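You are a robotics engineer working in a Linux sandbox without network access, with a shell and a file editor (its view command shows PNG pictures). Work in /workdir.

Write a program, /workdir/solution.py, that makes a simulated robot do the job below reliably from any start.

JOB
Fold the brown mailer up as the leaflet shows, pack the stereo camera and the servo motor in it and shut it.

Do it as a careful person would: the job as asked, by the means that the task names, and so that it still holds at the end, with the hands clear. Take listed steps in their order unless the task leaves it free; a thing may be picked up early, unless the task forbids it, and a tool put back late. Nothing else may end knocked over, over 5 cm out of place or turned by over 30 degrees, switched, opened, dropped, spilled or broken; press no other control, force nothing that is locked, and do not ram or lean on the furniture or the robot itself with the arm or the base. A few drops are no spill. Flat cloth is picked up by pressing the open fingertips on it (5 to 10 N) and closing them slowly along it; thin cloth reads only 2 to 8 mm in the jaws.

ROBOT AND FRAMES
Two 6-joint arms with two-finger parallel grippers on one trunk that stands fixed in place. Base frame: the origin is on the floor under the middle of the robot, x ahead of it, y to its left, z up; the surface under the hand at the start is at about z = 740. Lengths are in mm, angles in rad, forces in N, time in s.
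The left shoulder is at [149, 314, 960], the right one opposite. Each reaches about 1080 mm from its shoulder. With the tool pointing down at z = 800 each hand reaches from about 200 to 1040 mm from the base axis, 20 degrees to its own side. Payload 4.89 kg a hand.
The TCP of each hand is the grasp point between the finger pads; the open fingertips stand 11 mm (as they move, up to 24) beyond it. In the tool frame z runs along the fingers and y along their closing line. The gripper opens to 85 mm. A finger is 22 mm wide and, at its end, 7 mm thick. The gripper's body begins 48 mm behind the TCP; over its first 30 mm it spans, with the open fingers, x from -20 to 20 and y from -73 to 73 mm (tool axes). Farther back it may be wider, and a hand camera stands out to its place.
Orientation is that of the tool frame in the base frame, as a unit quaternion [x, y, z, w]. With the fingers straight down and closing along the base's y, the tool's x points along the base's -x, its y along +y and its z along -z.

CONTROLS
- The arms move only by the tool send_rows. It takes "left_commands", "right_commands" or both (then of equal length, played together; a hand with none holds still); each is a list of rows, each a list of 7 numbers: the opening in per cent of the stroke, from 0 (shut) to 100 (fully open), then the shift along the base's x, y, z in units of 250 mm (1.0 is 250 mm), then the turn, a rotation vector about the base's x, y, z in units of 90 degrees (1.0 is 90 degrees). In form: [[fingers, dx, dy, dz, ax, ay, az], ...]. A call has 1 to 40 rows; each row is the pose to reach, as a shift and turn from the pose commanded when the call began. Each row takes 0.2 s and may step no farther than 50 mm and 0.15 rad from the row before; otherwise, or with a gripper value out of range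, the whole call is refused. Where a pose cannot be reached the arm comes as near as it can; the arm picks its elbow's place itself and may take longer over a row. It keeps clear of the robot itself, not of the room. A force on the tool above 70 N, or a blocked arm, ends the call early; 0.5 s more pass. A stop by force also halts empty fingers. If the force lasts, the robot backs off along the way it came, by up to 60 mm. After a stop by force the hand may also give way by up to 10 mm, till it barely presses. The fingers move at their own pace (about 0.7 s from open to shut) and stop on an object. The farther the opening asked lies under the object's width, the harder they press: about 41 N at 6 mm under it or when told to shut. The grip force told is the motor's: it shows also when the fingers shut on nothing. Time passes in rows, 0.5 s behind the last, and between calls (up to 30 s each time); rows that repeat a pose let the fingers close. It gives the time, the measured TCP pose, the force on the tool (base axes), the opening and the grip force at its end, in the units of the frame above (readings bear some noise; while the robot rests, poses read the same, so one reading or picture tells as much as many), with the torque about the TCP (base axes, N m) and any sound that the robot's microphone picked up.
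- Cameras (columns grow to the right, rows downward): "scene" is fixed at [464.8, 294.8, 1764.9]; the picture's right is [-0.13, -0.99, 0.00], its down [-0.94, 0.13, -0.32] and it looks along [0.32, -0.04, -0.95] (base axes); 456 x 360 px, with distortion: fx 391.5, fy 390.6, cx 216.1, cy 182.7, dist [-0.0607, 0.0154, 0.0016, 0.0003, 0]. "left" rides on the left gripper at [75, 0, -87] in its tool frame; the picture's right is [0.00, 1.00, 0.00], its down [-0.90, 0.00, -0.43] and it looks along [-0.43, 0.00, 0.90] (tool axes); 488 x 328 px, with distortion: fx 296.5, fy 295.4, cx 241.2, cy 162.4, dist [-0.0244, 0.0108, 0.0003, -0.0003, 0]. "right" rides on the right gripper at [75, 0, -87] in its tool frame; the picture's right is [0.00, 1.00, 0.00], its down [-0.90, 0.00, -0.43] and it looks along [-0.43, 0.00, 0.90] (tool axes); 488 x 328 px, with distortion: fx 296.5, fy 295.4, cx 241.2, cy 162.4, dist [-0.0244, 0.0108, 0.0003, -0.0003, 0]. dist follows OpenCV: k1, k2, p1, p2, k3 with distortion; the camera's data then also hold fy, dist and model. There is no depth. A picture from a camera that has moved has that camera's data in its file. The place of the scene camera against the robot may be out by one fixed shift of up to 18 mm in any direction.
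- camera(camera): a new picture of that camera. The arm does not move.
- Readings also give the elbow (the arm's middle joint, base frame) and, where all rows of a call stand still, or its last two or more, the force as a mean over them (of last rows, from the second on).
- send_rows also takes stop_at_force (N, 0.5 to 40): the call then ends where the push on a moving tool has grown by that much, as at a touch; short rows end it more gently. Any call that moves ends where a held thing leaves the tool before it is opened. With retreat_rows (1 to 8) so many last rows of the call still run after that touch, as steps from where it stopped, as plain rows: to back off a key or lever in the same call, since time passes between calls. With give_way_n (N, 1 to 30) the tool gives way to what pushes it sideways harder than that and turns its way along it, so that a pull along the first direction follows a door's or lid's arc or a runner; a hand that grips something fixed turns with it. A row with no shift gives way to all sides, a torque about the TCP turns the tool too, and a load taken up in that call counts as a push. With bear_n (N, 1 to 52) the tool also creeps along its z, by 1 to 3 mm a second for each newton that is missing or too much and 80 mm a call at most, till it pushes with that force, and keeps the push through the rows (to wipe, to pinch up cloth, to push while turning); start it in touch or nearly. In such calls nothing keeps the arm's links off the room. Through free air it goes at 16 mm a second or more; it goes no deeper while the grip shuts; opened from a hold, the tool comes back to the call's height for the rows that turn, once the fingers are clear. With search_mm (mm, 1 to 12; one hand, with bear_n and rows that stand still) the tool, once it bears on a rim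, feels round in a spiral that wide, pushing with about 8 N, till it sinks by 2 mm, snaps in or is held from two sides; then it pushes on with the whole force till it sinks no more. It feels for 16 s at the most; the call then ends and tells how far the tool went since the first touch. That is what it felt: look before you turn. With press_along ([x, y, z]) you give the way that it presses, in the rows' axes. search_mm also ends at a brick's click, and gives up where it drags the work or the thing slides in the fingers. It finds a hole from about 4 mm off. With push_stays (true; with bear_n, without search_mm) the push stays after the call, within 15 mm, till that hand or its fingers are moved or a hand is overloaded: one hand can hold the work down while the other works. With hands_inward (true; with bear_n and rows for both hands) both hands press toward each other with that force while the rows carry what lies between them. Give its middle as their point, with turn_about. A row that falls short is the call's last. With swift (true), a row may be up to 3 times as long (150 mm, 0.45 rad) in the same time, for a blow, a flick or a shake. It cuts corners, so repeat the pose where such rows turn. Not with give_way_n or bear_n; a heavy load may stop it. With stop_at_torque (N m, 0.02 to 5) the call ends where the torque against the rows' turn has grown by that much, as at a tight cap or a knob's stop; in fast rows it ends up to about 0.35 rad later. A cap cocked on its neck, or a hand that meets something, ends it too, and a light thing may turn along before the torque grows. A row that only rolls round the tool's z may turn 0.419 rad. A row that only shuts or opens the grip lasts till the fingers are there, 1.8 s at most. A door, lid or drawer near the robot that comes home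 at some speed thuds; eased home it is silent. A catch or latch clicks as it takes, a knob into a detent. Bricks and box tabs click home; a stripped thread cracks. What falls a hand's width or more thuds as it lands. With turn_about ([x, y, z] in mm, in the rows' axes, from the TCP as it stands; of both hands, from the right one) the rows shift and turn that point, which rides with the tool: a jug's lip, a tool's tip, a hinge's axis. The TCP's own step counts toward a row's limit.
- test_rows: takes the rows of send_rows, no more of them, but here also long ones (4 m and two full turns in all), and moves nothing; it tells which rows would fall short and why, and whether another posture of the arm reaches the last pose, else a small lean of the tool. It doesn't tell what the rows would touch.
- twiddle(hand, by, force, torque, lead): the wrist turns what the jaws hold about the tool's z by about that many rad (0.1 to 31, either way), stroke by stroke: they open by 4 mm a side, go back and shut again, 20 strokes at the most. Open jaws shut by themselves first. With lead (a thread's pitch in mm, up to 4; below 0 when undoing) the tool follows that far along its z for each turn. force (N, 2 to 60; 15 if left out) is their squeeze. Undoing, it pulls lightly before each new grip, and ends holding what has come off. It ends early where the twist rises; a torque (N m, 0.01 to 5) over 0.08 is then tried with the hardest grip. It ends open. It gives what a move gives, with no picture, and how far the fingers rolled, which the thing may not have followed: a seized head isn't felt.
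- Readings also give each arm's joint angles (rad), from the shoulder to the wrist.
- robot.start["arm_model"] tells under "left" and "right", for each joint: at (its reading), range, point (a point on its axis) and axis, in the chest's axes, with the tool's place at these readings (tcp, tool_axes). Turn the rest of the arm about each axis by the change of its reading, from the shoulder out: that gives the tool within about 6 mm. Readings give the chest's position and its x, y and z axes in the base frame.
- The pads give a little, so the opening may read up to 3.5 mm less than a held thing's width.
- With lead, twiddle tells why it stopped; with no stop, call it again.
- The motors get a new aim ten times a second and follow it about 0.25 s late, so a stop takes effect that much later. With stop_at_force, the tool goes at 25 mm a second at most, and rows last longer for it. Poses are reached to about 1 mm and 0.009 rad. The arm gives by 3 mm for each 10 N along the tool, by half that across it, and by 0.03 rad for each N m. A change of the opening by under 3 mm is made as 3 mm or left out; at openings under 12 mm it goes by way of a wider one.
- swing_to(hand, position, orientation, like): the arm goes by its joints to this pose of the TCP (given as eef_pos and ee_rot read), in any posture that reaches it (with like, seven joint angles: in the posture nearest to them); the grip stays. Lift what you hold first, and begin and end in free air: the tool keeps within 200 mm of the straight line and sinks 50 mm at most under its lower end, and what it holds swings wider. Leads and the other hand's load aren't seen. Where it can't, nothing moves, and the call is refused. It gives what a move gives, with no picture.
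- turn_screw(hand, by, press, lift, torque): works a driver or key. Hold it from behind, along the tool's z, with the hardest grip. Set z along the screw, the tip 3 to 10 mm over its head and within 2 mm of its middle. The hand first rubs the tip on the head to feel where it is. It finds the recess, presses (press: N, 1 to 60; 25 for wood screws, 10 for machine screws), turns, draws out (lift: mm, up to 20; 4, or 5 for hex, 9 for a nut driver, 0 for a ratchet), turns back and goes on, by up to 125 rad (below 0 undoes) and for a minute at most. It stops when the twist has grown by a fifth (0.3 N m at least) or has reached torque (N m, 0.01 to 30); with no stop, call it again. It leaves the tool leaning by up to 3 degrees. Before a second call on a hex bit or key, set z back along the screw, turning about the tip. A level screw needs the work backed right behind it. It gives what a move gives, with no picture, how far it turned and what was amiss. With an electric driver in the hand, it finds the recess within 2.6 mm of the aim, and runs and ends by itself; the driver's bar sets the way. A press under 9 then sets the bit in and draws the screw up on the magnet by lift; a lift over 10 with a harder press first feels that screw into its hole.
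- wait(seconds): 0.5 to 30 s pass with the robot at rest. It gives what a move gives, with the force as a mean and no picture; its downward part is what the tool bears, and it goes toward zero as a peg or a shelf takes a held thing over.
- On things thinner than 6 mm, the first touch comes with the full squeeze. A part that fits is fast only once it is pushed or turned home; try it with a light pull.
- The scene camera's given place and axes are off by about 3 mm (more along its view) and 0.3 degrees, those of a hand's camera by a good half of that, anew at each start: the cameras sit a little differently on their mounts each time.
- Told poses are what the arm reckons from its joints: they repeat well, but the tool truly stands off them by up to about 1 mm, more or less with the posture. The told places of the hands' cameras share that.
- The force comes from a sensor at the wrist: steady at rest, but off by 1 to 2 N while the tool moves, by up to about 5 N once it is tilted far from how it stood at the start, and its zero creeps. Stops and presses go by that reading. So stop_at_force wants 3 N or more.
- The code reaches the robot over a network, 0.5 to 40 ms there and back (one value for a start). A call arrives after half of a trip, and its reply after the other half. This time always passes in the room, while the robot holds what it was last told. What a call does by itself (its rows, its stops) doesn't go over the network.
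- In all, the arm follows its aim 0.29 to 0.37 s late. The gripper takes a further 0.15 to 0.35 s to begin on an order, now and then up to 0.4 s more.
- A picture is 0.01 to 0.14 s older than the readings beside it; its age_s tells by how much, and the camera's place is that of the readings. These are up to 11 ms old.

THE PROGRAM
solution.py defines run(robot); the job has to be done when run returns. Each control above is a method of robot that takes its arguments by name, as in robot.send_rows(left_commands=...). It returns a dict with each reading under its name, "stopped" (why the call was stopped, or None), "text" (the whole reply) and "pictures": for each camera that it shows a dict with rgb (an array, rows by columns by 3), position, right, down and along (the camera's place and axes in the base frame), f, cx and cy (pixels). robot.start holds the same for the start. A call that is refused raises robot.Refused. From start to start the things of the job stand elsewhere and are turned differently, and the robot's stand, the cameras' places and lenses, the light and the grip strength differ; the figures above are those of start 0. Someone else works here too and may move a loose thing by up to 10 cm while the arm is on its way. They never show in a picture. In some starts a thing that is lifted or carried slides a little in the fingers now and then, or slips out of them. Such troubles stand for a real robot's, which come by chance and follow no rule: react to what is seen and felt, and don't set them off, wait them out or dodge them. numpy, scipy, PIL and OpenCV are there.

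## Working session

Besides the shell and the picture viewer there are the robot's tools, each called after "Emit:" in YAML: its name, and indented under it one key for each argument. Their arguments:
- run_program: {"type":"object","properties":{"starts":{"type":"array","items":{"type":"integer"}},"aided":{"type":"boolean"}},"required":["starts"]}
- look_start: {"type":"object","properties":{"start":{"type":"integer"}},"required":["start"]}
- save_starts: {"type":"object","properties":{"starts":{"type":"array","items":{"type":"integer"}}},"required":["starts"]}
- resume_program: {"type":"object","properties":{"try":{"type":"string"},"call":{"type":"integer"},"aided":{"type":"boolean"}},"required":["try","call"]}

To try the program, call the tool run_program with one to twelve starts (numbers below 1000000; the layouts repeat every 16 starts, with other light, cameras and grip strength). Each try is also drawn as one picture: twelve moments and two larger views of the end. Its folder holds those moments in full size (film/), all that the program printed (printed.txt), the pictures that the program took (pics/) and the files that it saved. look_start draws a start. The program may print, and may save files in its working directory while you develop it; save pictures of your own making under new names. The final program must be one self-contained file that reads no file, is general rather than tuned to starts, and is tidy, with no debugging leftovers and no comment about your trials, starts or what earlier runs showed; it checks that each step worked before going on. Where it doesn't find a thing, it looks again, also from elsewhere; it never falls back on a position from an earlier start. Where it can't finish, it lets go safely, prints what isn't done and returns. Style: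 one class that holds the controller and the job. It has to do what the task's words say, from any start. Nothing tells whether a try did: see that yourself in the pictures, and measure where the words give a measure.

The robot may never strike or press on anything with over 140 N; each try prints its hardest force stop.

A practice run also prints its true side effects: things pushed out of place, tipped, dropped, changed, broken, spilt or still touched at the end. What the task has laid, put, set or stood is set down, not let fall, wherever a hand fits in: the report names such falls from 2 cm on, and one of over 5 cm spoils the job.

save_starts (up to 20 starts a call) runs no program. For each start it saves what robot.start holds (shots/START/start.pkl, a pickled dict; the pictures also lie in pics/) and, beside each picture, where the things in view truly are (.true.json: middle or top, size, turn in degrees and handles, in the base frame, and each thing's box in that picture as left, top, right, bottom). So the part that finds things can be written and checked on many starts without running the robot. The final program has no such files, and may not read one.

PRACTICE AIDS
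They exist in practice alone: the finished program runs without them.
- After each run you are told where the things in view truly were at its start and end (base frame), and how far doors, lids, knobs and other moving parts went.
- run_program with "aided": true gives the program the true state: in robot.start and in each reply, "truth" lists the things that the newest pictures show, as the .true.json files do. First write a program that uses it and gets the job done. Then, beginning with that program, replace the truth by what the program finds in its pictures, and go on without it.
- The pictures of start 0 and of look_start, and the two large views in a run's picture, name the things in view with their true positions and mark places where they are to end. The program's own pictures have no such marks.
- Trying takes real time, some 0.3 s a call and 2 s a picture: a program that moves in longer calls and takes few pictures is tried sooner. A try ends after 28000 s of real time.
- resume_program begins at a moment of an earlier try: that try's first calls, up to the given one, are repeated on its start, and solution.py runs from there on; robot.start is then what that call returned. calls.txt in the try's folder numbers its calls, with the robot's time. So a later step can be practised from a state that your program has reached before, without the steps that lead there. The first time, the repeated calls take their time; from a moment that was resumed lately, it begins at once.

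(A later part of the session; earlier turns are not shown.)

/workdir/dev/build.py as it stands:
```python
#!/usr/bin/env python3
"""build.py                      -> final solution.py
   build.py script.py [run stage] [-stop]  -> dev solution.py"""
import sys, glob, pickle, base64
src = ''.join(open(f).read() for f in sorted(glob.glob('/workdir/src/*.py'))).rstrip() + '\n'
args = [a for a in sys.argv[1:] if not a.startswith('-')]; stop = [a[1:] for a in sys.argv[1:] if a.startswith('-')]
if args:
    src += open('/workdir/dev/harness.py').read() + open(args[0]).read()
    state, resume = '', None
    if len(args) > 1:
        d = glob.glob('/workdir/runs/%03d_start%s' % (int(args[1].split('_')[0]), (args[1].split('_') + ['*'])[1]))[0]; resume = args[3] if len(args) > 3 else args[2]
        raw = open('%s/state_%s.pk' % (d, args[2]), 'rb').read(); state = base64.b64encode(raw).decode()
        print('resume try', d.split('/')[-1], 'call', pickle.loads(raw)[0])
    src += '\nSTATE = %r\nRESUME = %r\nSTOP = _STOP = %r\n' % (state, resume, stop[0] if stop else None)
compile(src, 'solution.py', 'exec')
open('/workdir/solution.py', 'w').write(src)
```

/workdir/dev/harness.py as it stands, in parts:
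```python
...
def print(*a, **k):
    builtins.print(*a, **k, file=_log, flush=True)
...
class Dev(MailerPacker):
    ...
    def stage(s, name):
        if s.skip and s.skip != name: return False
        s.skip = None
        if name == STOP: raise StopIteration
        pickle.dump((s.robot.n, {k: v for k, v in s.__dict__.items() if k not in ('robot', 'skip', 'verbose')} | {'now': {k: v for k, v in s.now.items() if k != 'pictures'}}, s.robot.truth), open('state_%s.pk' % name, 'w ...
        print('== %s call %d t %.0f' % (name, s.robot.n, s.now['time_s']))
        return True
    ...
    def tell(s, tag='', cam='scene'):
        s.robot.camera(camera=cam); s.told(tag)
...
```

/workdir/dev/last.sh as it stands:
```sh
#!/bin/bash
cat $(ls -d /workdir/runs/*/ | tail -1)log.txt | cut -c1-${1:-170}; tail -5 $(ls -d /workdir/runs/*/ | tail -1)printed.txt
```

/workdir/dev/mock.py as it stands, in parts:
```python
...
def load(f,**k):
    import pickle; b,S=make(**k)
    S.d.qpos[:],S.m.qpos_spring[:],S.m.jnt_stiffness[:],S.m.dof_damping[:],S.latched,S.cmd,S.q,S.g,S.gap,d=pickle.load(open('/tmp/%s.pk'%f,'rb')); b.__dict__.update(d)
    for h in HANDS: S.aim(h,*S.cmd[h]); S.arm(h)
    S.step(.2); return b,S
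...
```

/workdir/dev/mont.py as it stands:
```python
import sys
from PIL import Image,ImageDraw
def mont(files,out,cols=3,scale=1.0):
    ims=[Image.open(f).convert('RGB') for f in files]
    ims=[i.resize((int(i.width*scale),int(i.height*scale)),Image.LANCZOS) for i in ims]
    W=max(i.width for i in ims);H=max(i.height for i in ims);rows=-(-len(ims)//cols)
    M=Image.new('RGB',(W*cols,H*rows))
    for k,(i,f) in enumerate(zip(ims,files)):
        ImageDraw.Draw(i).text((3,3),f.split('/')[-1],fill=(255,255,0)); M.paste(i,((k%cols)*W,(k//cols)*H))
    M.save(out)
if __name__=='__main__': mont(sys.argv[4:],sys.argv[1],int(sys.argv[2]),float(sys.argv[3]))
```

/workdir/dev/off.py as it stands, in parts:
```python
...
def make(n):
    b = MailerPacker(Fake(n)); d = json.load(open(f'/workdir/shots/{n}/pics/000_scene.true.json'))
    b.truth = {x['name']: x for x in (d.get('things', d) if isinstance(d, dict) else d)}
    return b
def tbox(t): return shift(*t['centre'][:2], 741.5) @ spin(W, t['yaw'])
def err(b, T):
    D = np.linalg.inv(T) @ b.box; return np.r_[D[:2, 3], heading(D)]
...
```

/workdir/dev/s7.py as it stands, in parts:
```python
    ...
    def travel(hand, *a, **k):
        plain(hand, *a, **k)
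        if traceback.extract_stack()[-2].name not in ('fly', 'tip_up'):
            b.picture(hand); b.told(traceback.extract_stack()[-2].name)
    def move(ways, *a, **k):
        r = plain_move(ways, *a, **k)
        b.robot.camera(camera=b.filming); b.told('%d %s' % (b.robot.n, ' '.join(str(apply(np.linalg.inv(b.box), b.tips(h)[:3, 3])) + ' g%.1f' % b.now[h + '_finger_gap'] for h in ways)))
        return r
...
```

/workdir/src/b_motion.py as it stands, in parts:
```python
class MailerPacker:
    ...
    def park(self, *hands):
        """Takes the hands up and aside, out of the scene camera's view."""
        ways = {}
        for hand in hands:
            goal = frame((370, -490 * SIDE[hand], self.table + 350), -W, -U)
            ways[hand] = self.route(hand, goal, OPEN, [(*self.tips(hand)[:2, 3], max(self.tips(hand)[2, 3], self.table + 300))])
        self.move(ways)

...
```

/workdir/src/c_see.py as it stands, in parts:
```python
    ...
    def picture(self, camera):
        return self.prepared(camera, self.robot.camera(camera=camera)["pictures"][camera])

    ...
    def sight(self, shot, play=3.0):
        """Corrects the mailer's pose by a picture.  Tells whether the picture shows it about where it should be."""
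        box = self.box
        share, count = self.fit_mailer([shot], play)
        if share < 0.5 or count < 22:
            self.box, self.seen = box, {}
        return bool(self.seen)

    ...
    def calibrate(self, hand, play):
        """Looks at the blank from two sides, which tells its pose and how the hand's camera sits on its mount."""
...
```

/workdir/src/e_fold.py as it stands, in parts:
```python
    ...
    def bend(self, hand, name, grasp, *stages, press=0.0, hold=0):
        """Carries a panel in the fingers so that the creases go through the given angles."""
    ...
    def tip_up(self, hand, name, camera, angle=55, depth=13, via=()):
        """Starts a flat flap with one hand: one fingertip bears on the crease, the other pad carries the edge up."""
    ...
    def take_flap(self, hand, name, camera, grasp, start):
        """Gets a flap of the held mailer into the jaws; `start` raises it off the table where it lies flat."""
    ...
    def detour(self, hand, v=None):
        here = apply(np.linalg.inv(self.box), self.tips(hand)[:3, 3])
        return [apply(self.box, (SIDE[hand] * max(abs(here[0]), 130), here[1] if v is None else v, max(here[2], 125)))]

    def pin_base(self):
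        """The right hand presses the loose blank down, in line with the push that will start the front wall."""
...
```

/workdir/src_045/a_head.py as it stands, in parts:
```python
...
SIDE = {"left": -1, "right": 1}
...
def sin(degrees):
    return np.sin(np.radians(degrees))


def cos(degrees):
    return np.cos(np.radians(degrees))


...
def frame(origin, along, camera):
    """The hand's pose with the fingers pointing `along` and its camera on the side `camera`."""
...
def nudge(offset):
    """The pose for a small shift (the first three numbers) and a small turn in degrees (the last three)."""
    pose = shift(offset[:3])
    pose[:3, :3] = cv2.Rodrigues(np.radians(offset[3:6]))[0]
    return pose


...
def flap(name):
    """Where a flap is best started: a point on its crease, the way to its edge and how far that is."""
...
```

```bash
cd /workdir && for r in 047 048 049 050 051 052 053 054; do echo == $r; cat runs/${r}_start*/log.txt | grep -vE '^  fit|^==' | sed 's/  */ /g; s/ at \[.*\] \[[^]]*\] L/ L/' | cut -c1-130 | head -13; done
```

```text
== 047
 T b92 f92 lbe92 lfe90 li25 lo42 l-4 rfe87 ri33 | d [-0.1 2. ] -0 z742 tilt0 L[-0. -0. 14.] g13.3/0
rolled 176 o90.4 t9.9 i140.8 tab 57.6 13.8 f92.4 b92.5 d [-0.7 1.4] 0 at [73.8 24.3 22.6] L[-0. -1. 15.] g13.3/0 R[-1. -2. 2.] g33
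squeeze 178 o90.6 t44.9 i127.3 tab 74.9 4.9 f92.4 b92.5 d [-0.7 1.4] 0 at [81.2 24.1 20.5] L[-1. -1. 16.] g13.3/0 R[-0. 0. 6.] g14
pinch 180 o90.5 t56.2 i123.1 tab 81.4 3.3 f92.4 b92.5 d [-0.7 1.4] 0 at [84. 24.3 19.1] L[-0. -1. 16.] g13.3/0 R[-5. -3. 6.] g9.2/
ease 182 o90.5 t55.1 i121.8 tab 79.0 3.5 f92.4 b92.5 d [-0.7 1.4] 0 at [87.9 24.1 16.9] L[-0. -1. 16.] g13.3/0 R[-2. -2. -0.] g21.
w10 184 o90.6 t56.6 i122.5 tab 81.2 3.3 f92.4 b92.5 d [1.3 2.4] 0 at [91.3 24.5 18.3] L[-1. -1. 16.] g13.3/0 R[-6. -1. -1.] g21.6/
w5 186 o90.5 t58.2 i121.3 tab 81.5 3.1 f92.4 b92.5 d [1.3 2.4] 0 at [91.1 24.6 14.3] L[ 1. -1. 14.] g13.3/0 R[-4. -1. 4.] g21.2/2
w1 188 o90.5 t59.2 i120.3 tab 81.4 3.0 f92.4 b92.5 d [1.3 2.4] 0 at [91.2 24.5 13.5] L[ 1. -1. 14.] g13.3/0 R[-6. -1. 14.] g21.2/2
w-3 190 o90.1 t67.5 i112.4 tab 81.4 2.2 f92.4 b92.5 d [1.3 2.4] 0 at [91.1 23.9 12. ] L[ 1. -1. 14.] g13.3/0 R[-5. -1. 21.] g21.2/
w-7 192 o90.0 t68.4 i111.6 tab 81.5 2.1 f92.4 b92.5 d [1.3 2.4] 0 at [90.9 23.6 11.4] L[ 1. -1. 14.] g13.3/0 R[-3. 0. 31.] g21.2/1
w-10 194 o90.0 t69.3 i110.6 tab 81.3 2.0 f92.4 b92.5 d [1.3 2.4] 0 at [90.9 23.4 10.9] L[ 0. -1. 14.] g13.3/0 R[-2. -2. 37.] g21.2
w-13 196 o89.9 t70.1 i109.6 tab 81.1 1.9 f92.4 b92.5 d [1.3 2.4] 0 at [90.7 23.2 10.4] L[ 0. -0. 14.] g13.3/0 R[-2. -1. 46.] g21.2
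u84 198 o89.9 t70.5 i109.3 tab 81.2 1.8 f92.4 b92.5 d [1.3 2.4] 0 at [91. 23.2 10.4] L[ 1. -1. 14.] g13.3/0 R[-8. -1. 43.] g21.2/2
== 048
 T b92 f92 lbe91 lfe90 li25 lo42 l-4 rfe87 ri33 | d [-1.1 2. ] -0 z742 tilt0 L[-0. -1. 14.] g13.3/0
rolled 176 o90.4 t9.7 i140.9 tab 57.5 13.9 f92.5 b92.5 d [-0.5 2.3] 0 at [74. 23.9 22.8] L[ 1. -1. 14.] g13.3/0 R[-1. -0. 2.] g33.
squeeze 178 o90.6 t44.5 i127.6 tab 74.9 4.9 f92.5 b92.5 d [-0.5 1.3] 0 at [81.1 24. 20.5] L[-0. -0. 15.] g13.3/0 R[0. 0. 5.] g14.4
pinch 180 o90.5 t55.9 i123.4 tab 81.4 3.4 f92.5 b92.5 d [-0.5 1.3] 0 at [83.6 23.8 18.8] L[ 0. -0. 14.] g13.3/0 R[-4. -2. 3.] g9.2
lift 182 o90.5 t57.0 i122.4 tab 81.5 3.3 f92.5 b92.5 d [0.5 2.3] 0 at [84.4 24.1 19. ] L[-0. -0. 4.] g12.7/0 R[-2. -0. 2.] g9.2/41
ease 184 o90.4 t52.8 i122.0 tab 77.0 3.9 f92.5 b92.5 d [0.5 2.3] 0 at [87.4 24.1 17.7] L[-0. 0. 5.] g12.7/0 R[-1. -2. -1.] g21.2/1
w10 186 o90.5 t54.6 i122.9 tab 79.7 3.5 f92.5 b92.5 d [2.5 2.3] 0 at [91.7 24.4 18.7] L[ 1. -0. 5.] g13.3/0 R[-4. -2. -0.] g21.2/2
w3 188 o90.5 t56.7 i121.6 tab 80.4 3.3 f92.5 b92.5 d [2.5 2.3] 0 at [91.9 24.3 13.6] L[2. 0. 5.] g13.3/0 R[-3. -1. 7.] g21.2/1
w-3 190 o90.0 t68.4 i110.6 tab 80.5 2.1 f92.5 b92.5 d [2.5 2.3] 0 at [91.8 23.8 11.8] L[1. 1. 4.] g13.3/0 R[-2. -1. 19.] g20.8/0
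w-6 192 o89.9 t69.2 i109.6 tab 80.2 2.0 f92.5 b92.5 d [2.5 2.3] 0 at [91.6 23.7 11.3] L[1. 1. 4.] g13.3/0 R[-0. -3. 25.] g20.8/0
w-9 194 o89.9 t69.5 i109.3 tab 80.2 2.0 f92.5 b92.5 d [2.5 2.3] 0 at [91.7 23. 10.7] L[1. 1. 4.] g13.3/0 R[ 0. -1. 33.] g20.8/0
w-12 196 o89.8 t69.8 i108.9 tab 80.1 2.0 f92.5 b92.5 d [2.5 2.3] 0 at [91.5 22.6 10.2] L[1. 1. 4.] g13.3/0 R[ 1. -1. 41.] g20.8/0
w-15 198 o89.8 t70.1 i108.7 tab 80.2 1.9 f92.5 b92.5 d [2.5 2.3] 0 at [91.3 22.5 10. ] L[1. 1. 4.] g13.3/0 R[ 1. -1. 47.] g20.8/0
== 049
 T b92 f92 lbe92 lfe89 li25 lo42 l-4 rfe87 ri33 | d [-0.1 1. ] -0 z741 tilt0 L[-0. -0. 14.] g13.3/0
rolled 177 o90.4 t9.7 i140.8 tab 57.4 13.9 fnan bnan d [-0.5 1.6] 0 L[-1. -1. 15.] g13.7/0 R[-1. -1. 2.] g33.1/0
squeeze 180 o90.6 t40.0 i129.9 tab 73.0 5.6 fnan bnan d [-0.5 1.6] 0 L[-1. -0. 15.] g13.7/0 R[-1. -1. 6.] g16.0/20
lift 183 o90.5 t47.8 i125.5 tab 75.8 4.5 fnan bnan d [-0.5 1.6] 0 L[-1. -1. 5.] g12.7/0 R[ 2. -0. 4.] g13.7/8
lift 186 o90.5 t49.7 i124.3 tab 76.4 4.3 fnan bnan d [-0.5 1.6] 0 L[-1. 1. 0.] g12.7/0 R[ 2. -0. 4.] g13.3/6
pinch 189 o90.5 t56.9 i122.5 tab 81.5 3.3 fnan bnan d [0.5 1.6] 0 L[1. 1. 2.] g12.7/0 R[-4. -1. 5.] g9.2/33
ease 192 o90.4 t50.7 i122.8 tab 75.8 4.2 fnan bnan d [2.5 1.6] 1 L[1. 1. 2.] g12.7/0 R[-1. -1. -0.] g21.2/1
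w10 195 o90.5 t52.2 i123.7 tab 78.2 3.9 fnan bnan d [5.5 1.6] 1 L[2. 0. 2.] g12.7/0 R[-2. -1. -0.] g21.2/2
w3 198 o90.5 t54.7 i122.0 tab 78.8 3.6 fnan bnan d [5.5 1.6] 1 L[2. 1. 2.] g12.7/0 R[-0. -1. 8.] g21.2/1
w-3 201 o89.8 t69.7 i107.6 tab 78.6 2.0 fnan bnan d [5.5 1.6] 1 L[1. 2. 3.] g12.7/0 R[-2. -3. 20.] g21.2/0
w-6 204 o89.8 t69.8 i107.5 tab 78.6 2.0 fnan bnan d [5.5 1.6] 1 L[1. 1. 2.] g12.7/0 R[-1. -2. 26.] g21.2/0
w-9 207 o89.7 t70.6 i106.6 tab 78.5 1.9 fnan bnan d [5.5 1.6] 1 L[1. 1. 3.] g12.7/0 R[-0. -1. 34.] g20.8/0
w-12 210 o89.7 t70.7 i106.5 tab 78.5 1.9 fnan bnan d [5.5 1.6] 1 L[1. 1. 2.] g12.7/0 R[-0. -1. 40.] g20.8/0
== 050
walls 172 onan tnan i33.7 tab nan nan f92.1 b92.5 d [-0.1 1. ] -0 L[-0. -0. 14.] g13.3/0 R[ 0. 0. -0.] g26.0/0
gap17 175 onan tnan i33.7 tab nan nan f92.3 b92.5 d [-0.1 1. ] -0 L[ 1. 1. 14.] g17.2/0 R[0. 0. 0.] g26.0/0
gap21 178 onan tnan i33.7 tab nan nan f92.5 b92.5 d [-0.1 1. ] -0 L[ 1. -1. 15.] g22.4/0 R[0. 0. 0.] g26.0/0
rolled 184 o90.4 t9.8 i140.8 tab 57.5 13.8 fnan bnan d [-0.5 1.6] 0 L[-0. 0. 16.] g22.8/1 R[-1. -1. 2.] g32.8/1
squeeze 187 o90.6 t39.9 i130.0 tab 73.0 5.6 fnan bnan d [-0.5 1.6] 0 L[-0. 0. 15.] g22.8/1 R[-2. -1. 6.] g16.0/21
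pinch 190 o90.5 t55.6 i123.7 tab 81.5 3.4 fnan bnan d [-0.5 1.6] 0 L[ 0. 0. 16.] g22.8/1 R[-4. -3. 2.] g9.2/38
ease 193 o90.4 t53.1 i121.9 tab 77.2 3.9 fnan bnan d [0.5 1.6] 0 L[ 1. 1. 16.] g22.8/1 R[-1. -2. -0.] g21.2/1
w10 196 o90.6 t54.6 i123.5 tab 80.3 3.5 fnan bnan d [1.5 1.6] 0 L[ 1. 0. 15.] g22.8/1 R[-6. -1. -1.] g21.6/3
w3 199 o90.5 t57.1 i121.7 tab 80.8 3.3 fnan bnan d [1.5 1.6] 0 L[ 1. 0. 15.] g22.8/1 R[-3. -1. 6.] g21.2/2
w-1 202 o90.5 t58.8 i120.4 tab 81.2 3.1 fnan bnan d [1.5 1.6] 0 L[ 1. 1. 15.] g22.8/1 R[-1. -1. 14.] g21.2/1
w-3 205 o90.1 t67.7 i111.9 tab 81.1 2.1 fnan bnan d [1.5 1.6] 0 L[ 1. 1. 15.] g22.8/1 R[-2. -1. 18.] g20.8/0
w-6 208 o90.0 t68.5 i110.9 tab 80.9 2.1 fnan bnan d [1.5 1.6] 0 L[ 1. 1. 15.] g22.8/0 R[ 0. -3. 26.] g20.8/0
w-9 211 o89.9 t69.3 i110.1 tab 80.8 2.0 fnan bnan d [1.5 1.6] 0 L[ 1. 1. 15.] g22.8/1 R[-3. -2. 32.] g20.8/0
== 051
walls 172 onan tnan i33.7 tab nan nan f91.5 b92.6 d [-0.1 1. ] -0 L[-0. -1. 14.] g13.7/0 R[ 0. 0. -1.] g26.0/0
lift5 175 onan tnan i33.7 tab nan nan f89.9 b91.6 d [-0.1 1. ] -0 L[-1. -0. 6.] g12.7/0 R[ 0. 0. -0.] g26.0/0
lift2 178 onan tnan i33.7 tab nan nan f89.0 b90.5 d [-0.1 1. ] -0 L[-1. 1. 4.] g12.7/0 R[ 0. 0. -0.] g26.0/0
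lift2 181 onan t1.2 i33.7 tab nan nan f87.2 b85.8 d [-0.1 -0. ] -0 L[0. 1. 2.] g12.7/0 R[ 0. 0. -0.] g26.0/0
lift2 184 o35.9 t1.2 i33.6 tab 161.0 95.0 f85.5 b80.7 d [-0.1 -0. ] -0 L[-1. 0. 1.] g12.7/0 R[-0. 0. -0.] g26.0/0
again 188 onan t1.2 i33.6 tab nan nan f92.5 b88.5 d [-0.1 -0. ] -0 L[-1. -1. 15.] g13.7/0 R[-0. -0. -0.] g26.0/0
over 193 o85.9 t10.3 i64.7 tab 35.2 85.3 fnan bnan d [-1.2 0.8] 0 L[ 1. -0. 14.] g13.7/0 R[-1. -0. 2.] g38.0/1
eased 196 o85.6 t10.3 i65.7 tab 35.3 84.6 fnan bnan d [-1.2 0.8] 0 L[-1. -0. 4.] g12.7/0 R[-0. 0. 2.] g38.0/0
rolled 199 o90.2 t9.6 i138.0 tab 54.9 15.5 fnan b83.9 d [0.8 2.8] 1 L[-1. -0. 4.] g12.7/0 R[-2. 0. 12.] g33.5/1
squeeze 202 o90.5 t49.3 i125.3 tab 77.1 4.2 fnan bnan d [-2.2 3.8] 1 L[-0. -1. 5.] g12.7/0 R[-0. -0. 4.] g12.7/15
pinch 205 o90.5 t57.3 i122.1 tab 81.5 3.2 fnan bnan d [-0.2 3.8] 1 L[0. 0. 5.] g12.7/0 R[-3. -1. 3.] g9.2/39
ease 208 o90.4 t59.7 i119.9 tab 81.5 3.0 fnan bnan d [-0.2 3.8] 1 L[-0. 1. 4.] g13.3/0 R[ 0. -3. 2.] g9.2/8
w6 211 o90.4 t60.5 i119.0 tab 81.4 2.9 fnan bnan d [-0.2 3.8] 1 L[-0. 1. 4.] g13.3/0 R[ 2. -1. 12.] g9.2/11
== 052
walls 172 onan tnan i33.7 tab nan nan f92.5 b92.5 d [-1.1 2. ] -0 L[-0. -1. 14.] g13.3/0 R[-0. 0. -0.] g26.0/0
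squeeze 179 o90.6 t44.8 i127.3 tab 74.8 4.9 fnan bnan d [-0.5 1.2] -0 L[-1. 0. 15.] g13.3/0 R[ 0. -3. 5.] g14.4/12
pinch 182 o90.5 t56.1 i123.3 tab 81.5 3.4 fnan bnan d [-0.5 1.2] -0 L[-1. -0. 15.] g13.3/0 R[-5. -3. 6.] g9.2/42
ease 185 o90.5 t58.9 i120.6 tab 81.5 3.1 fnan bnan d [-0.5 1.2] -0 L[-0. -0. 16.] g13.3/0 R[-4. 0. 2.] g9.2/8
w0 188 o90.4 t60.4 i119.2 tab 81.5 2.9 fnan bnan d [-0.5 1.2] -0 L[-0. -0. 15.] g13.3/0 R[-1. -1. 17.] g9.2/10
w-3 191 o90.4 t60.9 i118.7 tab 81.4 2.9 fnan bnan d [-0.5 1.2] -0 L[-0. -0. 15.] g13.3/0 R[-1. -0. 25.] g9.2/11
w-6 194 o90.1 t67.0 i113.0 tab 81.6 2.2 fnan bnan d [-0.5 1.2] -0 L[-0. -0. 15.] g13.3/0 R[-0. -3. 29.] g9.6/11
w-9 197 o90.1 t68.0 i111.9 tab 81.4 2.1 fnan bnan d [-0.5 1.2] -0 L[-1. -0. 15.] g13.3/0 R[-1. -3. 35.] g9.6/11
w-12 200 o90.0 t68.9 i111.1 tab 81.5 2.0 fnan bnan d [-0.5 1.2] -0 L[ 0. -0. 15.] g13.3/0 R[-0. -2. 41.] g9.6/11
w-15 203 o90.0 t69.8 i110.3 tab 81.5 1.9 fnan bnan d [-0.5 1.2] -0 L[ 0. -0. 15.] g13.3/0 R[ 1. -2. 52.] g9.6/11
w-18 206 o89.9 t70.5 i109.6 tab 81.5 1.8 fnan bnan d [-0.5 1.2] -0 L[ 0. -0. 15.] g13.3/0 R[ 2. -1. 61.] g9.6/12
up 209 o90.0 t69.1 i111.0 tab 81.6 2.0 fnan bnan d [-0.5 1.2] -0 L[ 1. -0. 14.] g13.3/0 R[-5. -2. 0.] g9.2/11
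 T free b91 f91 lbe87 lfe87 li25 lo42 rfe89 ro90 | d [0.5 4.2] -0 z743 tilt2 L[-1. -0. -1.] g12.7/0
== 053
rise 177 o90.4 t9.8 i140.5 tab 57.2 14.0 fnan b86.9 d [-0.5 1.1] -0 L[-0. 2. 2.] g12.7/0 R[ 2. -1. 1.] g33.5/1
seat 180 o90.5 t47.1 i125.7 tab 75.4 4.6 fnan bnan d [-1.5 1.1] 1 L[-0. 0. 1.] g12.7/0 R[ 1. -1. 5.] g14.0/9
seat 183 o90.5 t56.8 i122.6 tab 81.5 3.3 fnan bnan d [-0.5 1.1] 1 L[1. 2. 1.] g12.7/0 R[-2. -1. 4.] g9.2/42
seat 186 o89.9 t70.6 i109.4 tab 81.4 1.8 fnan b86.4 d [-0.5 0.1] 1 L[-0. 1. 1.] g12.7/0 R[ 4. -1. 47.] g9.6/11
 [187] heard: click, click
seat 189 o89.5 t93.4 i85.9 tab 80.3 -0.8 fnan bnan d [0.5 1.1] 1 L[-0. 0. 2.] g12.7/0 R[ 0. -1. -0.] g20.8/0
seat 192 o89.8 t93.3 i87.2 tab 81.5 -0.9 fnan bnan d [0.5 1.1] 1 L[-0. 1. 2.] g12.7/0 R[ 1. -1. 3.] g9.6/43
seat 200 o90.5 t46.4 i126.6 tab 75.6 4.7 fnan bnan d [0.6 0.2] 0 L[-0. -2. 3.] g14.0/13 R[ 4. -2. 7.] g9.6/42
seat 203 o90.5 t57.6 i121.8 tab 81.4 3.2 fnan bnan d [0.6 0.2] 0 L[ 2. -1. 4.] g9.2/32 R[ 1. -0. 6.] g9.6/42
 [204] heard: click, click
seat 206 o89.6 t92.4 i88.1 tab 81.5 -0.7 fnan b88.4 d [0.6 0.2] 0 L[-1. -4. 43.] g9.6/12 R[ 1. -0. 8.] g9.6/43
seat 209 o89.5 t93.0 i86.3 tab 80.3 -0.8 fnan bnan d [0.6 0.2] 0 L[ 1. -1. -1.] g20.8/0 R[1. 1. 6.] g9.6/43
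seat 212 o89.7 t93.0 i87.5 tab 81.5 -0.8 fnan bnan d [-0.4 0.2] 0 L[-0. -4. 6.] g9.6/42 R[-0. 0. 5.] g9.6/43
== 054
walls 173 onan tnan i33.7 tab nan nan f91.8 b92.5 d [-1.1 2. ] -0 L[-3. -0. 14.] g13.3/0 R[-0. 0. -1.] g26.0/0
up 179 o68.4 t1.5 i33.9 tab 97.9 119.2 f91.9 bnan d [-1.3 1.6] -0 L[-1. -0. 14.] g13.3/0 R[ 1. 0. -1.] g0.0/35
eased 183 o68.2 t1.5 i34.2 tab 98.0 119.1 f87.2 bnan d [-1.3 1.6] -0 L[-0. 2. 2.] g12.7/0 R[ 1. 0. -0.] g0.0/34
over 187 o84.8 t10.7 i66.7 tab 36.0 83.9 fnan bnan d [-1.3 0.6] -0 L[-0. 1. 3.] g12.7/0 R[ 0. -0. 2.] g38.0/0
rolled 191 o90.2 t9.8 i138.5 tab 55.5 15.2 fnan b84.4 d [0.7 1.6] 1 L[-0. 1. 3.] g12.7/0 R[-2. -0. 12.] g33.5/1
squeeze 195 o90.3 t50.8 i122.3 tab 75.4 4.3 fnan b84.4 d [-1.3 1.6] 1 L[-0. 0. 3.] g12.7/0 R[-1. -1. 1.] g14.4/1
pinch 199 o90.5 t56.9 i122.5 tab 81.5 3.3 fnan b84.5 d [0.7 1.6] 1 L[-0. 1. 2.] g12.7/0 R[ 3. -2. 3.] g9.2/43
w-3 204 o90.4 t61.8 i117.9 tab 81.5 2.8 fnan b84.5 d [0.7 1.6] 1 L[-0. 1. 2.] g12.7/0 R[ 4. -0. 20.] g9.6/12
w-6 208 o89.9 t72.9 i107.2 tab 81.4 1.6 fnan b84.1 d [0.7 1.6] 1 L[-0. 1. 2.] g12.7/0 R[ 4. -5. 29.] g10.0/13
 [209] heard: click, click
w-9 212 o89.7 t81.1 i99.3 tab 81.5 0.6 fnan b85.5 d [0.7 1.6] 1 L[-0. 1. 2.] g12.7/0 R[ 4. -6. 32.] g10.0/13
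w-12 216 o89.6 t86.8 i93.6 tab 81.4 -0.1 fnan b86.5 d [0.7 1.6] 1 L[-0. 1. 0.] g12.7/0 R[ 3. -4. 40.] g10.0/13
```

```bash
cd /workdir && cat > dev/s9.py <<'EOF'
def script(b):
    h = 'right'
    if b.stage('raise_sides'):
        s, inner, outer = SIDE[h], h + " inner", h + " outer"
        grasp = frame((183 * s, 0, 0), -s * U, -V)
        b.take_flap(h, inner, -V, grasp, lambda: b.tip_up(h, inner, -V, 42, via=b.detour(h)))
        b.bend(h, inner, grasp, {outer: 15, inner: 78}, hold=5); b.tell('78')
        for o, i in ((24, 66), (33, 54), (42, 42), (50, 30), (58, 27), (66, 24), (74, 21), (82, 18), (89, 15)):
            b.bend(h, inner, grasp, {outer: o, inner: i}); b.tell('%d t%.1f' % (o, b.now['time_s']))
EOF
python3 dev/build.py dev/s9.py 55_17 raise_sides
```

```text
resume try 055_start17 call 146
```

Emit:
resume_program:
  try: "055_start17"
  call: 146
  aided: true

```text
start 17: the program ran to its end; ended at 398 s after 24 calls; force stops 0; side effects: parts mailer front is still touched; parts mailer right inner is still touched; picture: runs/058_start17/film.png
truly, at the start (base frame, mm): brown mailer middle [800.0, 327.0, 741.0], turned -157.0 degrees; stereo camera middle [956.0, 529.0, 750.0], turned -107.0 degrees; brown mailer inside top [801.0, 323.0, 743.0], turned -157.0 degrees; servo motor middle [601.0, 146.0, 749.0], turned -146.0 degrees; brown mailer right inner wall middle [631.0, 256.0, 741.0], turned to 0.0 degrees (shut 90.0, open 0.0); brown mailer right lid wing middle [772.0, 136.0, 741.0], turned to 0.0 degrees (shut 90.0, open 0.0); brown mailer right back ear middle [731.0, 209.0, 741.0], turned to 0.0 degrees (shut 90.0, open 0.0); brown mailer right wall top middle [660.0, 269.0, 741.0], turned to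 0.0 degrees (shut 90.0, open 0.0); brown mailer right front ear middle [668.0, 361.0, 741.0], turned to -0.0 degrees (shut 90.0, open 0.0); brown mailer right outer wall middle [691.0, 281.0, 741.0], turned to -0.0 degrees (shut 90.0, open 0.0); brown mailer lid middle [863.0, 174.0, 741.0], turned to -0.0 degrees (shut 90.0, open 0.0); brown mailer front wall middle [768.0, 404.0, 741.0], turned to 0.0 degrees (shut 90.0, open 0.0); brown mailer tuck flap middle [893.0, 102.0, 741.0], turned to -0.0 degrees (shut 90.0, open 0.0); brown mailer back wall middle [832.0, 249.0, 741.0], turned to -0.0 degrees (shut 90.0, open 0.0)
truly, at the end (base frame, mm): brown mailer middle [547.0, -13.0, 746.0], turned -90.0 degrees; stereo camera middle [956.0, 529.0, 750.0], turned -107.0 degrees; brown mailer inside top [551.0, -13.0, 748.0], turned -90.0 degrees; servo motor middle [369.0, -45.0, 749.0], turned 90.0 degrees; brown mailer right inner wall middle [548.0, -101.0, 845.0], turned to 20.3 degrees (shut 90.0, open 0.0); brown mailer front wall middle [482.0, -12.0, 774.0], turned to 66.9 degrees (shut 90.0, open 0.0); brown mailer right wall top middle [548.0, -108.0, 813.0], turned to -0.7 degrees (shut 90.0, open 0.0); brown mailer left front ear middle [501.0, 84.0, 776.0], turned to 63.8 degrees (shut 90.0, open 0.0); brown mailer right outer wall middle [547.0, -104.0, 781.0], turned to 81.5 degrees (shut 90.0, open 0.0); brown mailer right front ear middle [504.0, -98.0, 786.0], turned to 85.6 degrees (shut 90.0, open 0.0); brown mailer right back ear middle [600.0, -99.0, 787.0], turned to 83.8 degrees (shut 90.0, open 0.0); brown mailer left outer wall middle [546.0, 105.0, 742.0], turned to 3.0 degrees (shut 90.0, open 0.0); brown mailer right lid wing middle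 [670.0, -107.0, 839.0], turned to 0.1 degrees (shut 90.0, open 0.0); brown mailer left wall top middle [546.0, 137.0, 742.0], turned to 0.2 degrees (shut 90.0, open 0.0); brown mailer left back ear middle [601.0, 84.0, 776.0], turned to 64.4 degrees (shut 90.0, open 0.0); brown mailer back wall middle [619.0, -12.0, 769.0], turned to 52.7 degrees (shut 90.0, open 0.0)
truly, parts that move: brown mailer right inner wall turns from 90 (shut) to 0 (open) degrees: 0 at the start, 0 to 61.1 on the way, 20.3 at the end; brown mailer right lid wing turns from 90 (shut) to 0 (open) degrees: 0 at the start, 0 to 0.1 on the way, 0.1 at the end; brown mailer right back ear turns from 90 (shut) to 0 (open) degrees: 0 at the start, 0 to 83.8 on the way, 83.8 at the end; brown mailer right wall top turns from 90 (shut) to 0 (open) degrees: 0 at the start, -0.7 to 11.1 on the way, -0.7 at the end; brown mailer right front ear turns from 90 (shut) to 0 (open) degrees: -0 at the start, -0 to 85.6 on the way, 85.6 at the end; brown mailer right outer wall turns from 90 (shut) to 0 (open) degrees: -0 at the start, -0 to 81.5 on the way, 81.5 at the end; brown mailer lid turns from 90 (shut) to 0 (open) degrees: -0 at the start, -0 to -0 on the way, -0 at the end; brown mailer front wall turns from 90 (shut) to 0 (open) degrees: 0 at the start, 0 to 67.6 on the way, 66.9 at the end
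```

```bash
cd /workdir && dev/last.sh 230
```

```text
== raise_sides call 146 t 377
  fit148 started r 0.76/121 moved [-0.6 -0.7 -0.2] err [-0.1  0.   0.2]  |
  T 78 f67 lbe64 lfe63 li33 rbe63 rfe64 ri61 ro19 rt11 | d [1.1 1. ] -0 z742 tilt0  L[ 1. -3.  6.] g3.0/36
  T 24 t388.6 f67 lbe64 lfe63 li33 rbe63 rfe64 ri53 ro26 rt8 | d [ 1.1 -0. ] -0 z743 tilt1  L[-0. -3.  7.] g3.0/37 R[-3.  1. -3.] g3.0/36
  T 33 t389.7 f67 lbe64 lfe63 li33 rbe63 rfe64 ri44 ro34 rt6 | d [1.1 1. ] -0 z743 tilt1  L[ 1. -2.  6.] g3.0/37 R[-3. -0. -4.] g3.0/37
  T 42 t390.8 f67 lbe64 lfe63 li33 rbe63 rfe64 ri35 ro43 rt3 | d [1.1 1. ] -0 z744 tilt1  L[-0. -2.  6.] g3.0/36 R[-2.  0. -5.] g3.0/37
  T 50 t391.9 f67 lbe64 lfe63 li33 rbe63 rfe69 ri26 ro50 | d [1.1 1. ] -0 z744 tilt2  L[-1. -2.  7.] g3.0/37 R[-1. -0. -6.] g3.0/36
  T 58 t393.1 b52 f67 lbe64 lfe63 lo4 rbe65 rfe73 ri32 ro46 | d [-6.9 -1. ] 1 z748 tilt4  L[-1.  1.  1.] g4.1/10 R[ 0. -3. -0.] g3.3/37
  T 66 t394.2 b52 f67 lbe64 lfe63 lo3 rbe65 rfe73 ri28 ro55 | d [-6.9 -1. ] -0 z748 tilt4  L[-2. -0.  0.] g3.3/37 R[ 1. -3. -1.] g3.0/37
  T 74 t395.3 b52 f67 lbe64 lfe63 lo3 rbe71 rfe77 ri26 ro64 | d [-7.9 -1. ] -0 z747 tilt4  L[-2.  0.  1.] g3.3/36 R[ 2. -3.  0.] g3.0/37
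  T 82 t396.4 b52 f66 lbe64 lfe63 lo3 rbe78 rfe81 ri23 ro73 | d [-7.9 -1. ] -0 z747 tilt3  L[-2.  1.  1.] g3.3/37 R[ 2. -4.  2.] g3.0/36
  T 89 t397.5 b52 f66 lbe64 lfe63 lo3 rbe83 rfe85 ri20 ro81 | d [-7.9 -1. ] -0 z746 tilt3  L[-2.  1.  0.] g3.3/37 R[ 2. -5.  3.] g3.0/36
== end call 170 t 398
```

```bash
cd /workdir && cat dev/v_looks.py; python3 - <<'EOF'
import glob,pickle,collections
for d in sorted(glob.glob('runs/0[345]*')):
    c=collections.Counter()
    for f in glob.glob(d+'/look_*.pk'):
        w=pickle.load(open(f,'rb'))['who']; c['/'.join(w[-3:-1]) if w[-1]=='travel' else w[-1]]+=1
    if c: print(d,dict(c))
EOF
```

```text
"""v_looks.py glob [draw]: refit the saved looks from a disturbed start"""
exec(open('/workdir/dev/off.py').read())
src=open('/workdir/dev/harness.py').read(); exec(src[src.index('SHORT ='):src.index('DEFAULTS')])
b=make(0); ims=[]; rng=np.random.default_rng(1)
for f in sorted(glob.glob('/workdir/runs/'+sys.argv[1])):
    d=pickle.load(open(f,'rb')); t=d['truth']; who=[w for w in d['who'] if w not in ('script','run','<module>','picture','travel')]
    if 'brown mailer' not in t or (len(sys.argv)>2 and not re.search(sys.argv[2],' '.join(who))): continue
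    sh=dict(d['shot']); sh['rgb']=sh['rgb'].astype(np.float32); b.mounts=d['mounts']; b.folds=d['folds']; T=tbox(t['brown mailer'])
    tf={TRUE[n[13:]]:x['now'] for n,x in t.items() if n[13:] in TRUE}; o=[]
    for k in range(2):
        b.box=T@nudge(np.r_[(3,-3)[k],(2,-3)[k],0,0,0,(1.5,-1.5)[k]]); r=b.fit_mailer([sh],3); o.append(err(b,T))
    print(f[-6:-3],sh['camera'][0],'/'.join(who[-2:])[:26],'%.2f/%d'%r,*o,'sd',b.doubt[:3],' '.join('%s%d/%d'%(SHORT[k],a,tf[k]) for k,a in b.seen.items() if k in tf and abs(a-tf[k])>4))
    im=draw(b,sh,z=1); cv2.putText(im,f[-6:-3],(3,15),0,.5,(255,255,0)); ims.append(im)
if len(sys.argv)>3: sheet(ims[:16],int(sys.argv[3]))
runs/041_start0 {'bring_blank/scoop': 8, 'look_down': 11, 'tip_up': 3, 'pick': 1, 'survey': 1}
runs/041_start22 {'look_down': 11, 'bring_blank/scoop': 8, 'pick': 1, 'survey': 1, 'tip_up': 2}
runs/042_start0 {'look_down': 3, 'hold_front/pinch': 3, 'raise_side/shovel': 2, 'tip_up': 3, 'bring_blank/scoop': 1, 'lock_right/roll_side': 1, 'fold_front_ear/pinch': 2, 'raise_front_wall/shovel': 1, 'raise_back_wall/shovel': 1, 'lock_right/right_walls': 1, 'fold_back_ear/pinch': 2, 'fold_end_walls/raise_front_wall': 2}
runs/043_start0 {'lock_right/roll_side': 1, 'lock_right/right_walls': 1}
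runs/044_start0 {'lock_right/roll_side': 1, 'lock_right/right_walls': 1}
runs/045_start0 {'started': 4, 'pick': 5, 'fold_wings/fold_wing': 2, 'fold_wings/press_side': 2, 'tip_up': 2, 'look_down': 4, 'roll_side': 2, 'pin_base': 1, 'fold_tuck_flap/pinch': 1, 'overhang': 1, 'fold_wing/pinch': 2, 'start_front_wall': 1, 'right_walls': 1, 'shut/shut_lid': 1}
runs/046_start11 {'start_front_wall': 1, 'lay_in': 2, 'started': 5, 'look_down': 12, 'pick': 12, 'fold_wing': 2, 'tip_up': 3, 'press_side': 2, 'survey': 1, 'pin_base': 1, 'roll_side': 2, 'right_walls': 1}
runs/046_start13 {'started': 6, 'look_down': 7, 'right_walls': 1, 'pin_base': 1, 'start_front_wall': 1, 'pick': 1, 'survey': 1, 'tip_up': 3, 'roll_side': 2}
runs/046_start3 {'started': 5, 'right_walls': 1, 'look_down': 6, 'tip_up': 3, 'start_front_wall': 1, 'pick': 1, 'survey': 1, 'pin_base': 1, 'roll_side': 1}
runs/046_start4 {'started': 5, 'roll_side': 1, 'tip_up': 3, 'look_down': 6, 'pick': 1, 'pin_base': 1, 'survey': 1, 'right_walls': 1, 'start_front_wall': 1}
runs/046_start6 {'started': 9, 'look_down': 17, 'pick': 12, 'start_front_wall': 1, 'roll_side': 2, 'press_side': 2, 'right_walls': 1, 'tip_up': 7, 'fold_wing': 2, 'survey': 1, 'lay_in': 2, 'pin_base': 1}
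runs/046_start8 {'look_down': 12, 'tip_up': 3, 'pick': 4, 'started': 6, 'start_front_wall': 1, 'lay_in': 2, 'fold_wing': 2, 'survey': 1, 'roll_side': 2, 'press_side': 2, 'pin_base': 1, 'right_walls': 1}
runs/047_start4 {'roll_side': 1}
runs/048_start4 {'roll_side': 1}
runs/049_start4 {'roll_side': 1}
runs/050_start4 {'roll_side': 1}
runs/051_start4 {'script': 1}
runs/052_start4 {'roll_side': 1}
runs/053_start4 {'roll_side': 2}
runs/054_start4 {'script': 1}
runs/055_start17 {'started': 6, 'look_down': 7, 'pin_base': 1, 'start_front_wall': 1, 'pick': 1, 'survey': 1, 'tip_up': 3, 'roll_side': 1}
runs/055_start19 {'start_front_wall': 4, 'look_down': 6, 'started': 5, 'pick': 1, 'pin_base': 1, 'survey': 1, 'tip_up': 1}
runs/055_start25 {'fold_wing': 2, 'started': 5, 'look_down': 11, 'tip_up': 3, 'roll_side': 2, 'press_side': 2, 'pick': 4, 'pin_base': 1, 'survey': 1, 'lay_in': 2, 'start_front_wall': 1}
runs/055_start29 {'started': 6, 'pick': 5, 'lay_in': 2, 'look_down': 12, 'pin_base': 1, 'start_front_wall': 1, 'survey': 1, 'tip_up': 3, 'press_side': 2, 'fold_wing': 2, 'roll_side': 2}
runs/055_start30 {'look_down': 6, 'started': 5, 'roll_side': 1, 'tip_up': 3, 'start_front_wall': 1, 'pin_base': 1, 'pick': 1, 'survey': 1}
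runs/055_start31 {'look_down': 11, 'press_side': 2, 'pick': 5, 'tip_up': 3, 'started': 5, 'survey': 1, 'fold_wing': 2, 'roll_side': 2, 'lay_in': 2, 'pin_base': 1, 'start_front_wall': 1}
runs/056_start17 {'started': 2}
runs/057_start30 {'roll_side': 1}
runs/058_start17 {'started': 1}
```

```bash
cd /workdir && cat > dev/v_wide.py <<'EOF'
"""v_wide.py glob regex: how well does a wide fit recover a slipped pose?"""
exec(open('/workdir/dev/off.py').read())
b=make(0); rng=np.random.default_rng(1)
for f in sorted(glob.glob('/workdir/runs/'+sys.argv[1])):
    d=pickle.load(open(f,'rb')); t=d['truth']; who=[w for w in d['who'] if w not in ('script','run','<module>','picture','travel')]
    if 'brown mailer' not in t or not re.search(sys.argv[2],' '.join(who)): continue
    sh=dict(d['shot']); sh['rgb']=sh['rgb'].astype(np.float32); b.mounts=d['mounts']; b.folds=d['folds']; T=tbox(t['brown mailer']); o=[]
    for off in ((0,0,0),(6,-3,1),(-13,3,-2),(14,-4,3)):
        b.box=T@nudge(np.r_[off[:2],0,0,0,off[2]]); ok=b.sight(sh,2)
        e=err(b,T); o.append(('%.0f,%.0f,%.0f'%tuple(e) if ok else '-').ljust(9))
    print(f[14:26],f[-6:-3],sh['camera'][0],'/'.join(who[-2:])[:26].ljust(26),*o)
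EOF
python3 dev/v_wide.py '042*/look_*' 'pinch|walls|roll|shovel|tip_up'; python3 dev/v_wide.py '046*/look_*' 'right_walls'
```

```text
042_start0/l 020 l bring_blank/tip_up         0,-0,0    0,-1,0    -         -        
042_start0/l 041 r view_mailer/look_down      1,1,-0    1,1,-0    1,1,-0    2,1,-0   
042_start0/l 043 r view_mailer/look_down      1,1,-0    2,1,-0    1,1,-0    2,1,0    
042_start0/l 045 r fold_end_walls/raise_front -0,-0,-0  2,-0,-0   -         -        
042_start0/l 050 l fold_end_walls/raise_front -0,-1,0   6,-1,0    -         -        
042_start0/l 055 l raise_front_wall/shovel    -0,-1,-0  2,-2,1    -10,1,-3  -        
042_start0/l 062 r hold_front/pinch           -0,-0,-0  4,-3,0    -         12,-3,2  
042_start0/l 070 l raise_back_wall/tip_up     -1,1,-0   -0,1,0    -         -        
042_start0/l 077 l raise_back_wall/shovel     0,1,-0    1,1,-0    -1,1,-1   9,-4,2   
042_start0/l 086 l fold_back_ear/pinch        -         -         -         -        
042_start0/l 095 l fold_front_ear/pinch       -1,1,-0   2,0,0     -11,-0,-1 -        
042_start0/l 103 l hold_front/pinch           1,-0,-0   -         -         -        
042_start0/l 111 r fold_front_ear/pinch       1,-1,-0   3,-3,1    -         -        
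042_start0/l 119 r fold_back_ear/pinch        -1,-0,-0  1,0,-0    -         -        
042_start0/l 128 r raise_side/shovel          1,-0,-0   2,-1,0    -         -        
042_start0/l 137 r hold_front/pinch           -2,1,0    6,-1,2    -         -        
042_start0/l 147 l raise_side/tip_up          -1,1,-0   -0,1,-0   -12,0,-1  -        
042_start0/l 154 l raise_side/shovel          0,1,-0    2,1,-0    -         -        
042_start0/l 164 l lock_right/right_walls     1,0,0     1,0,0     -         -        
042_start0/l 171 r lock_right/roll_side       -0,-0,-0  1,-1,-0   -11,-0,-1 12,-0,0  
046_start11/ 195 l lock_right/right_walls     -0,-1,1   0,-1,1    -         -        
046_start13/ 174 l lock_right/right_walls     1,1,-0    4,-3,0    -         -        
046_start3/l 165 l lock_right/right_walls     2,-1,-0   3,-1,-1   -         -        
046_start4/l 166 l lock_right/right_walls     3,-1,0    4,-1,0    -         4,-1,1   
046_start6/l 246 l lock_right/right_walls     2,-0,0    3,-1,0    -         -        
046_start8/l 176 l lock_right/right_walls     2,0,0     3,-0,0    -         -        
```

```bash
cd /workdir && cat > dev/s9.py <<'EOF'
def script(b):
    if b.stage('fold_end_walls'):
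        b.park("left"); b.calibrate("right", 3); b.pin_base()
        b.stage('pinned')
        crease, out, length = flap("front")
        def pad(fold, reach, height=0.0):
            tip = crease + reach * (cos(fold) * out + sin(fold) * W) + (height - min(fold / 3.5, 8)) * W
            return b.box @ frame(tip + 24 * (sin(12) * W - cos(12) * out), -(sin(12) * out + cos(12) * W), -U), 48
        b.travel("left", *pad(0, length + 7, 70), b.detour("left"))
        b.sight(b.picture("left"), 2)
        print(b.box[:3,:3].T @ b.unloaded['left'])
        for p in ((0, 7, 5), (0, 7, -1), (0, 1, -1), (0, -2, -1), (0, -5, -1), (4, -4.7, -1), (10, -4.3, -1), (20, -3.7, -1), (30, -3, -1)):
            b.move({"left": [pad(p[0], length + p[1], p[2])] * 2}, step=15 if p[2] > 0 else 2.5); b.tell(str(p), 'left')
EOF
python3 dev/build.py dev/s9.py 55_19 fold_end_walls
```

```text
resume try 055_start19 call 39
```

Emit:
resume_program:
  try: "055_start19"
  call: 39
  aided: true

```text
start 19: the program ran to its end; ended at 148 s after 30 calls; force stops 0; side effects: parts mailer is still touched; parts mailer front is still touched; picture: runs/059_start19/film.png
truly, at the start (base frame, mm): brown mailer middle [830.0, 400.0, 741.0], turned 104.0 degrees; stereo camera middle [1046.0, 585.0, 750.0], turned -145.0 degrees; brown mailer inside top [826.0, 399.0, 743.0], turned 104.0 degrees; servo motor middle [476.0, 133.0, 749.0], turned -83.0 degrees; brown mailer right lid wing middle [644.0, 455.0, 741.0], turned to 0.0 degrees (shut 90.0, open 0.0); brown mailer left lid wing middle [693.0, 264.0, 741.0], turned to 0.0 degrees (shut 90.0, open 0.0); brown mailer tuck flap middle [594.0, 340.0, 741.0], turned to -0.0 degrees (shut 90.0, open 0.0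); stapler arm middle [741.0, -234.0, 781.0], turned to -0.0 degrees (shut 0.0, open 9.0); stapler middle [742.0, -233.0, 756.0], turned -155.0 degrees; brown mailer right back ear middle [723.0, 485.0, 741.0], turned to 0.0 degrees (shut 90.0, open 0.0); brown mailer lid middle [669.0, 359.0, 741.0], turned to -0.0 degrees (shut 90.0, open 0.0); brown mailer left back ear middle [777.0, 275.0, 741.0], turned to 0.0 degrees (shut 90.0, open 0.0)
truly, at the end (base frame, mm): brown mailer middle [468.0, 96.0, 745.0], turned -89.0 degrees; stereo camera middle [1046.0, 585.0, 750.0], turned -145.0 degrees; brown mailer inside top [472.0, 96.0, 746.0], turned -89.0 degrees; servo motor middle [288.0, 72.0, 749.0], turned -90.0 degrees; brown mailer front wall middle [386.0, 95.0, 755.0], turned to 7.5 degrees (shut 90.0, open 0.0); brown mailer back wall middle [552.0, 96.0, 741.0], turned to 4.0 degrees (shut 90.0, open 0.0); brown mailer left front ear middle [386.0, 203.0, 755.0], turned to 0.6 degrees (shut 90.0, open 0.0); brown mailer left back ear middle [549.0, 205.0, 742.0], turned to 0.6 degrees (shut 90.0, open 0.0); brown mailer left outer wall middle [467.0, 214.0, 745.0], turned to 0.6 degrees (shut 90.0, open 0.0); brown mailer lid middle [634.0, 97.0, 742.0], turned to 0.2 degrees (shut 90.0, open 0.0); brown mailer left wall top middle [467.0, 246.0, 746.0], turned to 0.0 degrees (shut 90.0, open 0.0); brown mailer left lid wing middle [633.0, 196.0, 742.0], turned to 0.6 degrees (shut 90.0, open 0.0); brown mailer right back ear middle [551.0, -12.0, 742.0], turned to 0.6 degrees (shut 90.0, open 0.0); brown mailer right front ear middle [388.0, -14.0, 755.0], turned to 0.1 degrees (shut 90.0, open 0.0); brown mailer left inner wall middle [467.0, 279.0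, 746.0], turned to -0.0 degrees (shut 90.0, open 0.0); brown mailer right outer wall middle [469.0, -22.0, 745.0], turned to 0.4 degrees (shut 90.0, open 0.0)
truly, parts that move: brown mailer right lid wing turns from 90 (shut) to 0 (open) degrees: 0 at the start, 0 to 73.5 on the way, 41.7 at the end; brown mailer left lid wing turns from 90 (shut) to 0 (open) degrees: 0 at the start, 0 to 0.6 on the way, 0.6 at the end; brown mailer tuck flap turns from 90 (shut) to 0 (open) degrees: -0 at the start, -0 to 0.5 on the way, 0.4 at the end; stapler arm turns from 0 (shut) to 9 (open) degrees: -0 at the start, -0 to -0 on the way, -0 at the end; brown mailer right back ear turns from 90 (shut) to 0 (open) degrees: 0 at the start, 0 to 0.6 on the way, 0.6 at the end; brown mailer lid turns from 90 (shut) to 0 (open) degrees: -0 at the start, -0 to 0.3 on the way, 0.2 at the end; brown mailer left back ear turns from 90 (shut) to 0 (open) degrees: 0 at the start, 0 to 0.6 on the way, 0.6 at the end; brown mailer right outer wall turns from 90 (shut) to 0 (open) degrees: -0 at the start, -0 to 0.4 on the way, 0.4 at the end
```

```bash
cd /workdir && dev/last.sh 230; python3 dev/mont.py pics/m.png 3 1 $(ls runs/059_start19/pics/*left.png | tail -9 | sed -n '2p;5p;7p')
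```

```text
== fold_end_walls call 39 t 105
  fit44 script r 0.99/436 moved [-2.4  0.2  0.1] err [-0.5 -0.3 -0.3]  | [-1.5 -0.7  0.5  0.1 -0.1 -0. ]
  fit46 pin_base r 0.86/74 moved [-0.1 -1.  -0.3] err [-0.6 -1.3 -0.7]  |
== pinned call 49 t 130
  fit51 script l 0.94/47 moved [2.3 0.3 0.1] err [ 1.6 -2.  -0.6]  |
[0.9 1.4 1.7]
  T (0, 7, 5)  | d [-1.7  2. ] 1 z741 tilt0  R[ 2. -3. 21.] g0.0/14
  T (0, 7, -1)  | d [-1.7  2. ] 1 z741 tilt0  R[ 3. -3. 21.] g0.0/14
  T (0, 1, -1)  | d [-1.7  2. ] 1 z741 tilt0  R[ 3. -3. 21.] g0.0/14
  T (0, -2, -1)  | d [-1.7  2. ] 1 z741 tilt0  R[ 3. -3. 21.] g0.0/13
  T (0, -5, -1)  | d [-1.7  2. ] 1 z741 tilt0  L[ 0. -4.  0.] g49.3/2 R[ 2. -3. 21.] g0.0/14
  T (4, -4.7, -1) f2 | d [-1.7  2. ] 1 z742 tilt0  L[-0. -3. -0.] g49.3/2 R[ 2. -3. 21.] g0.0/14
  T (10, -4.3, -1) f3 | d [-1.7  2. ] 1 z742 tilt1  L[ 1. -2. -0.] g48.7/2 R[ 3. -3. 21.] g0.0/14
  T (20, -3.7, -1) b2 f5 | d [-2.7  2. ] -0 z744 tilt2  L[ 0. -5. -1.] g49.6/3 R[ 2. -2. 21.] g0.0/14
  T (30, -3, -1) b4 f7 | d [-2.6  3. ] 1 z745 tilt4  L[-0. -9.  0.] g50.5/5 R[ 2.  0. 21.] g0.0/14
== end call 69 t 148
```

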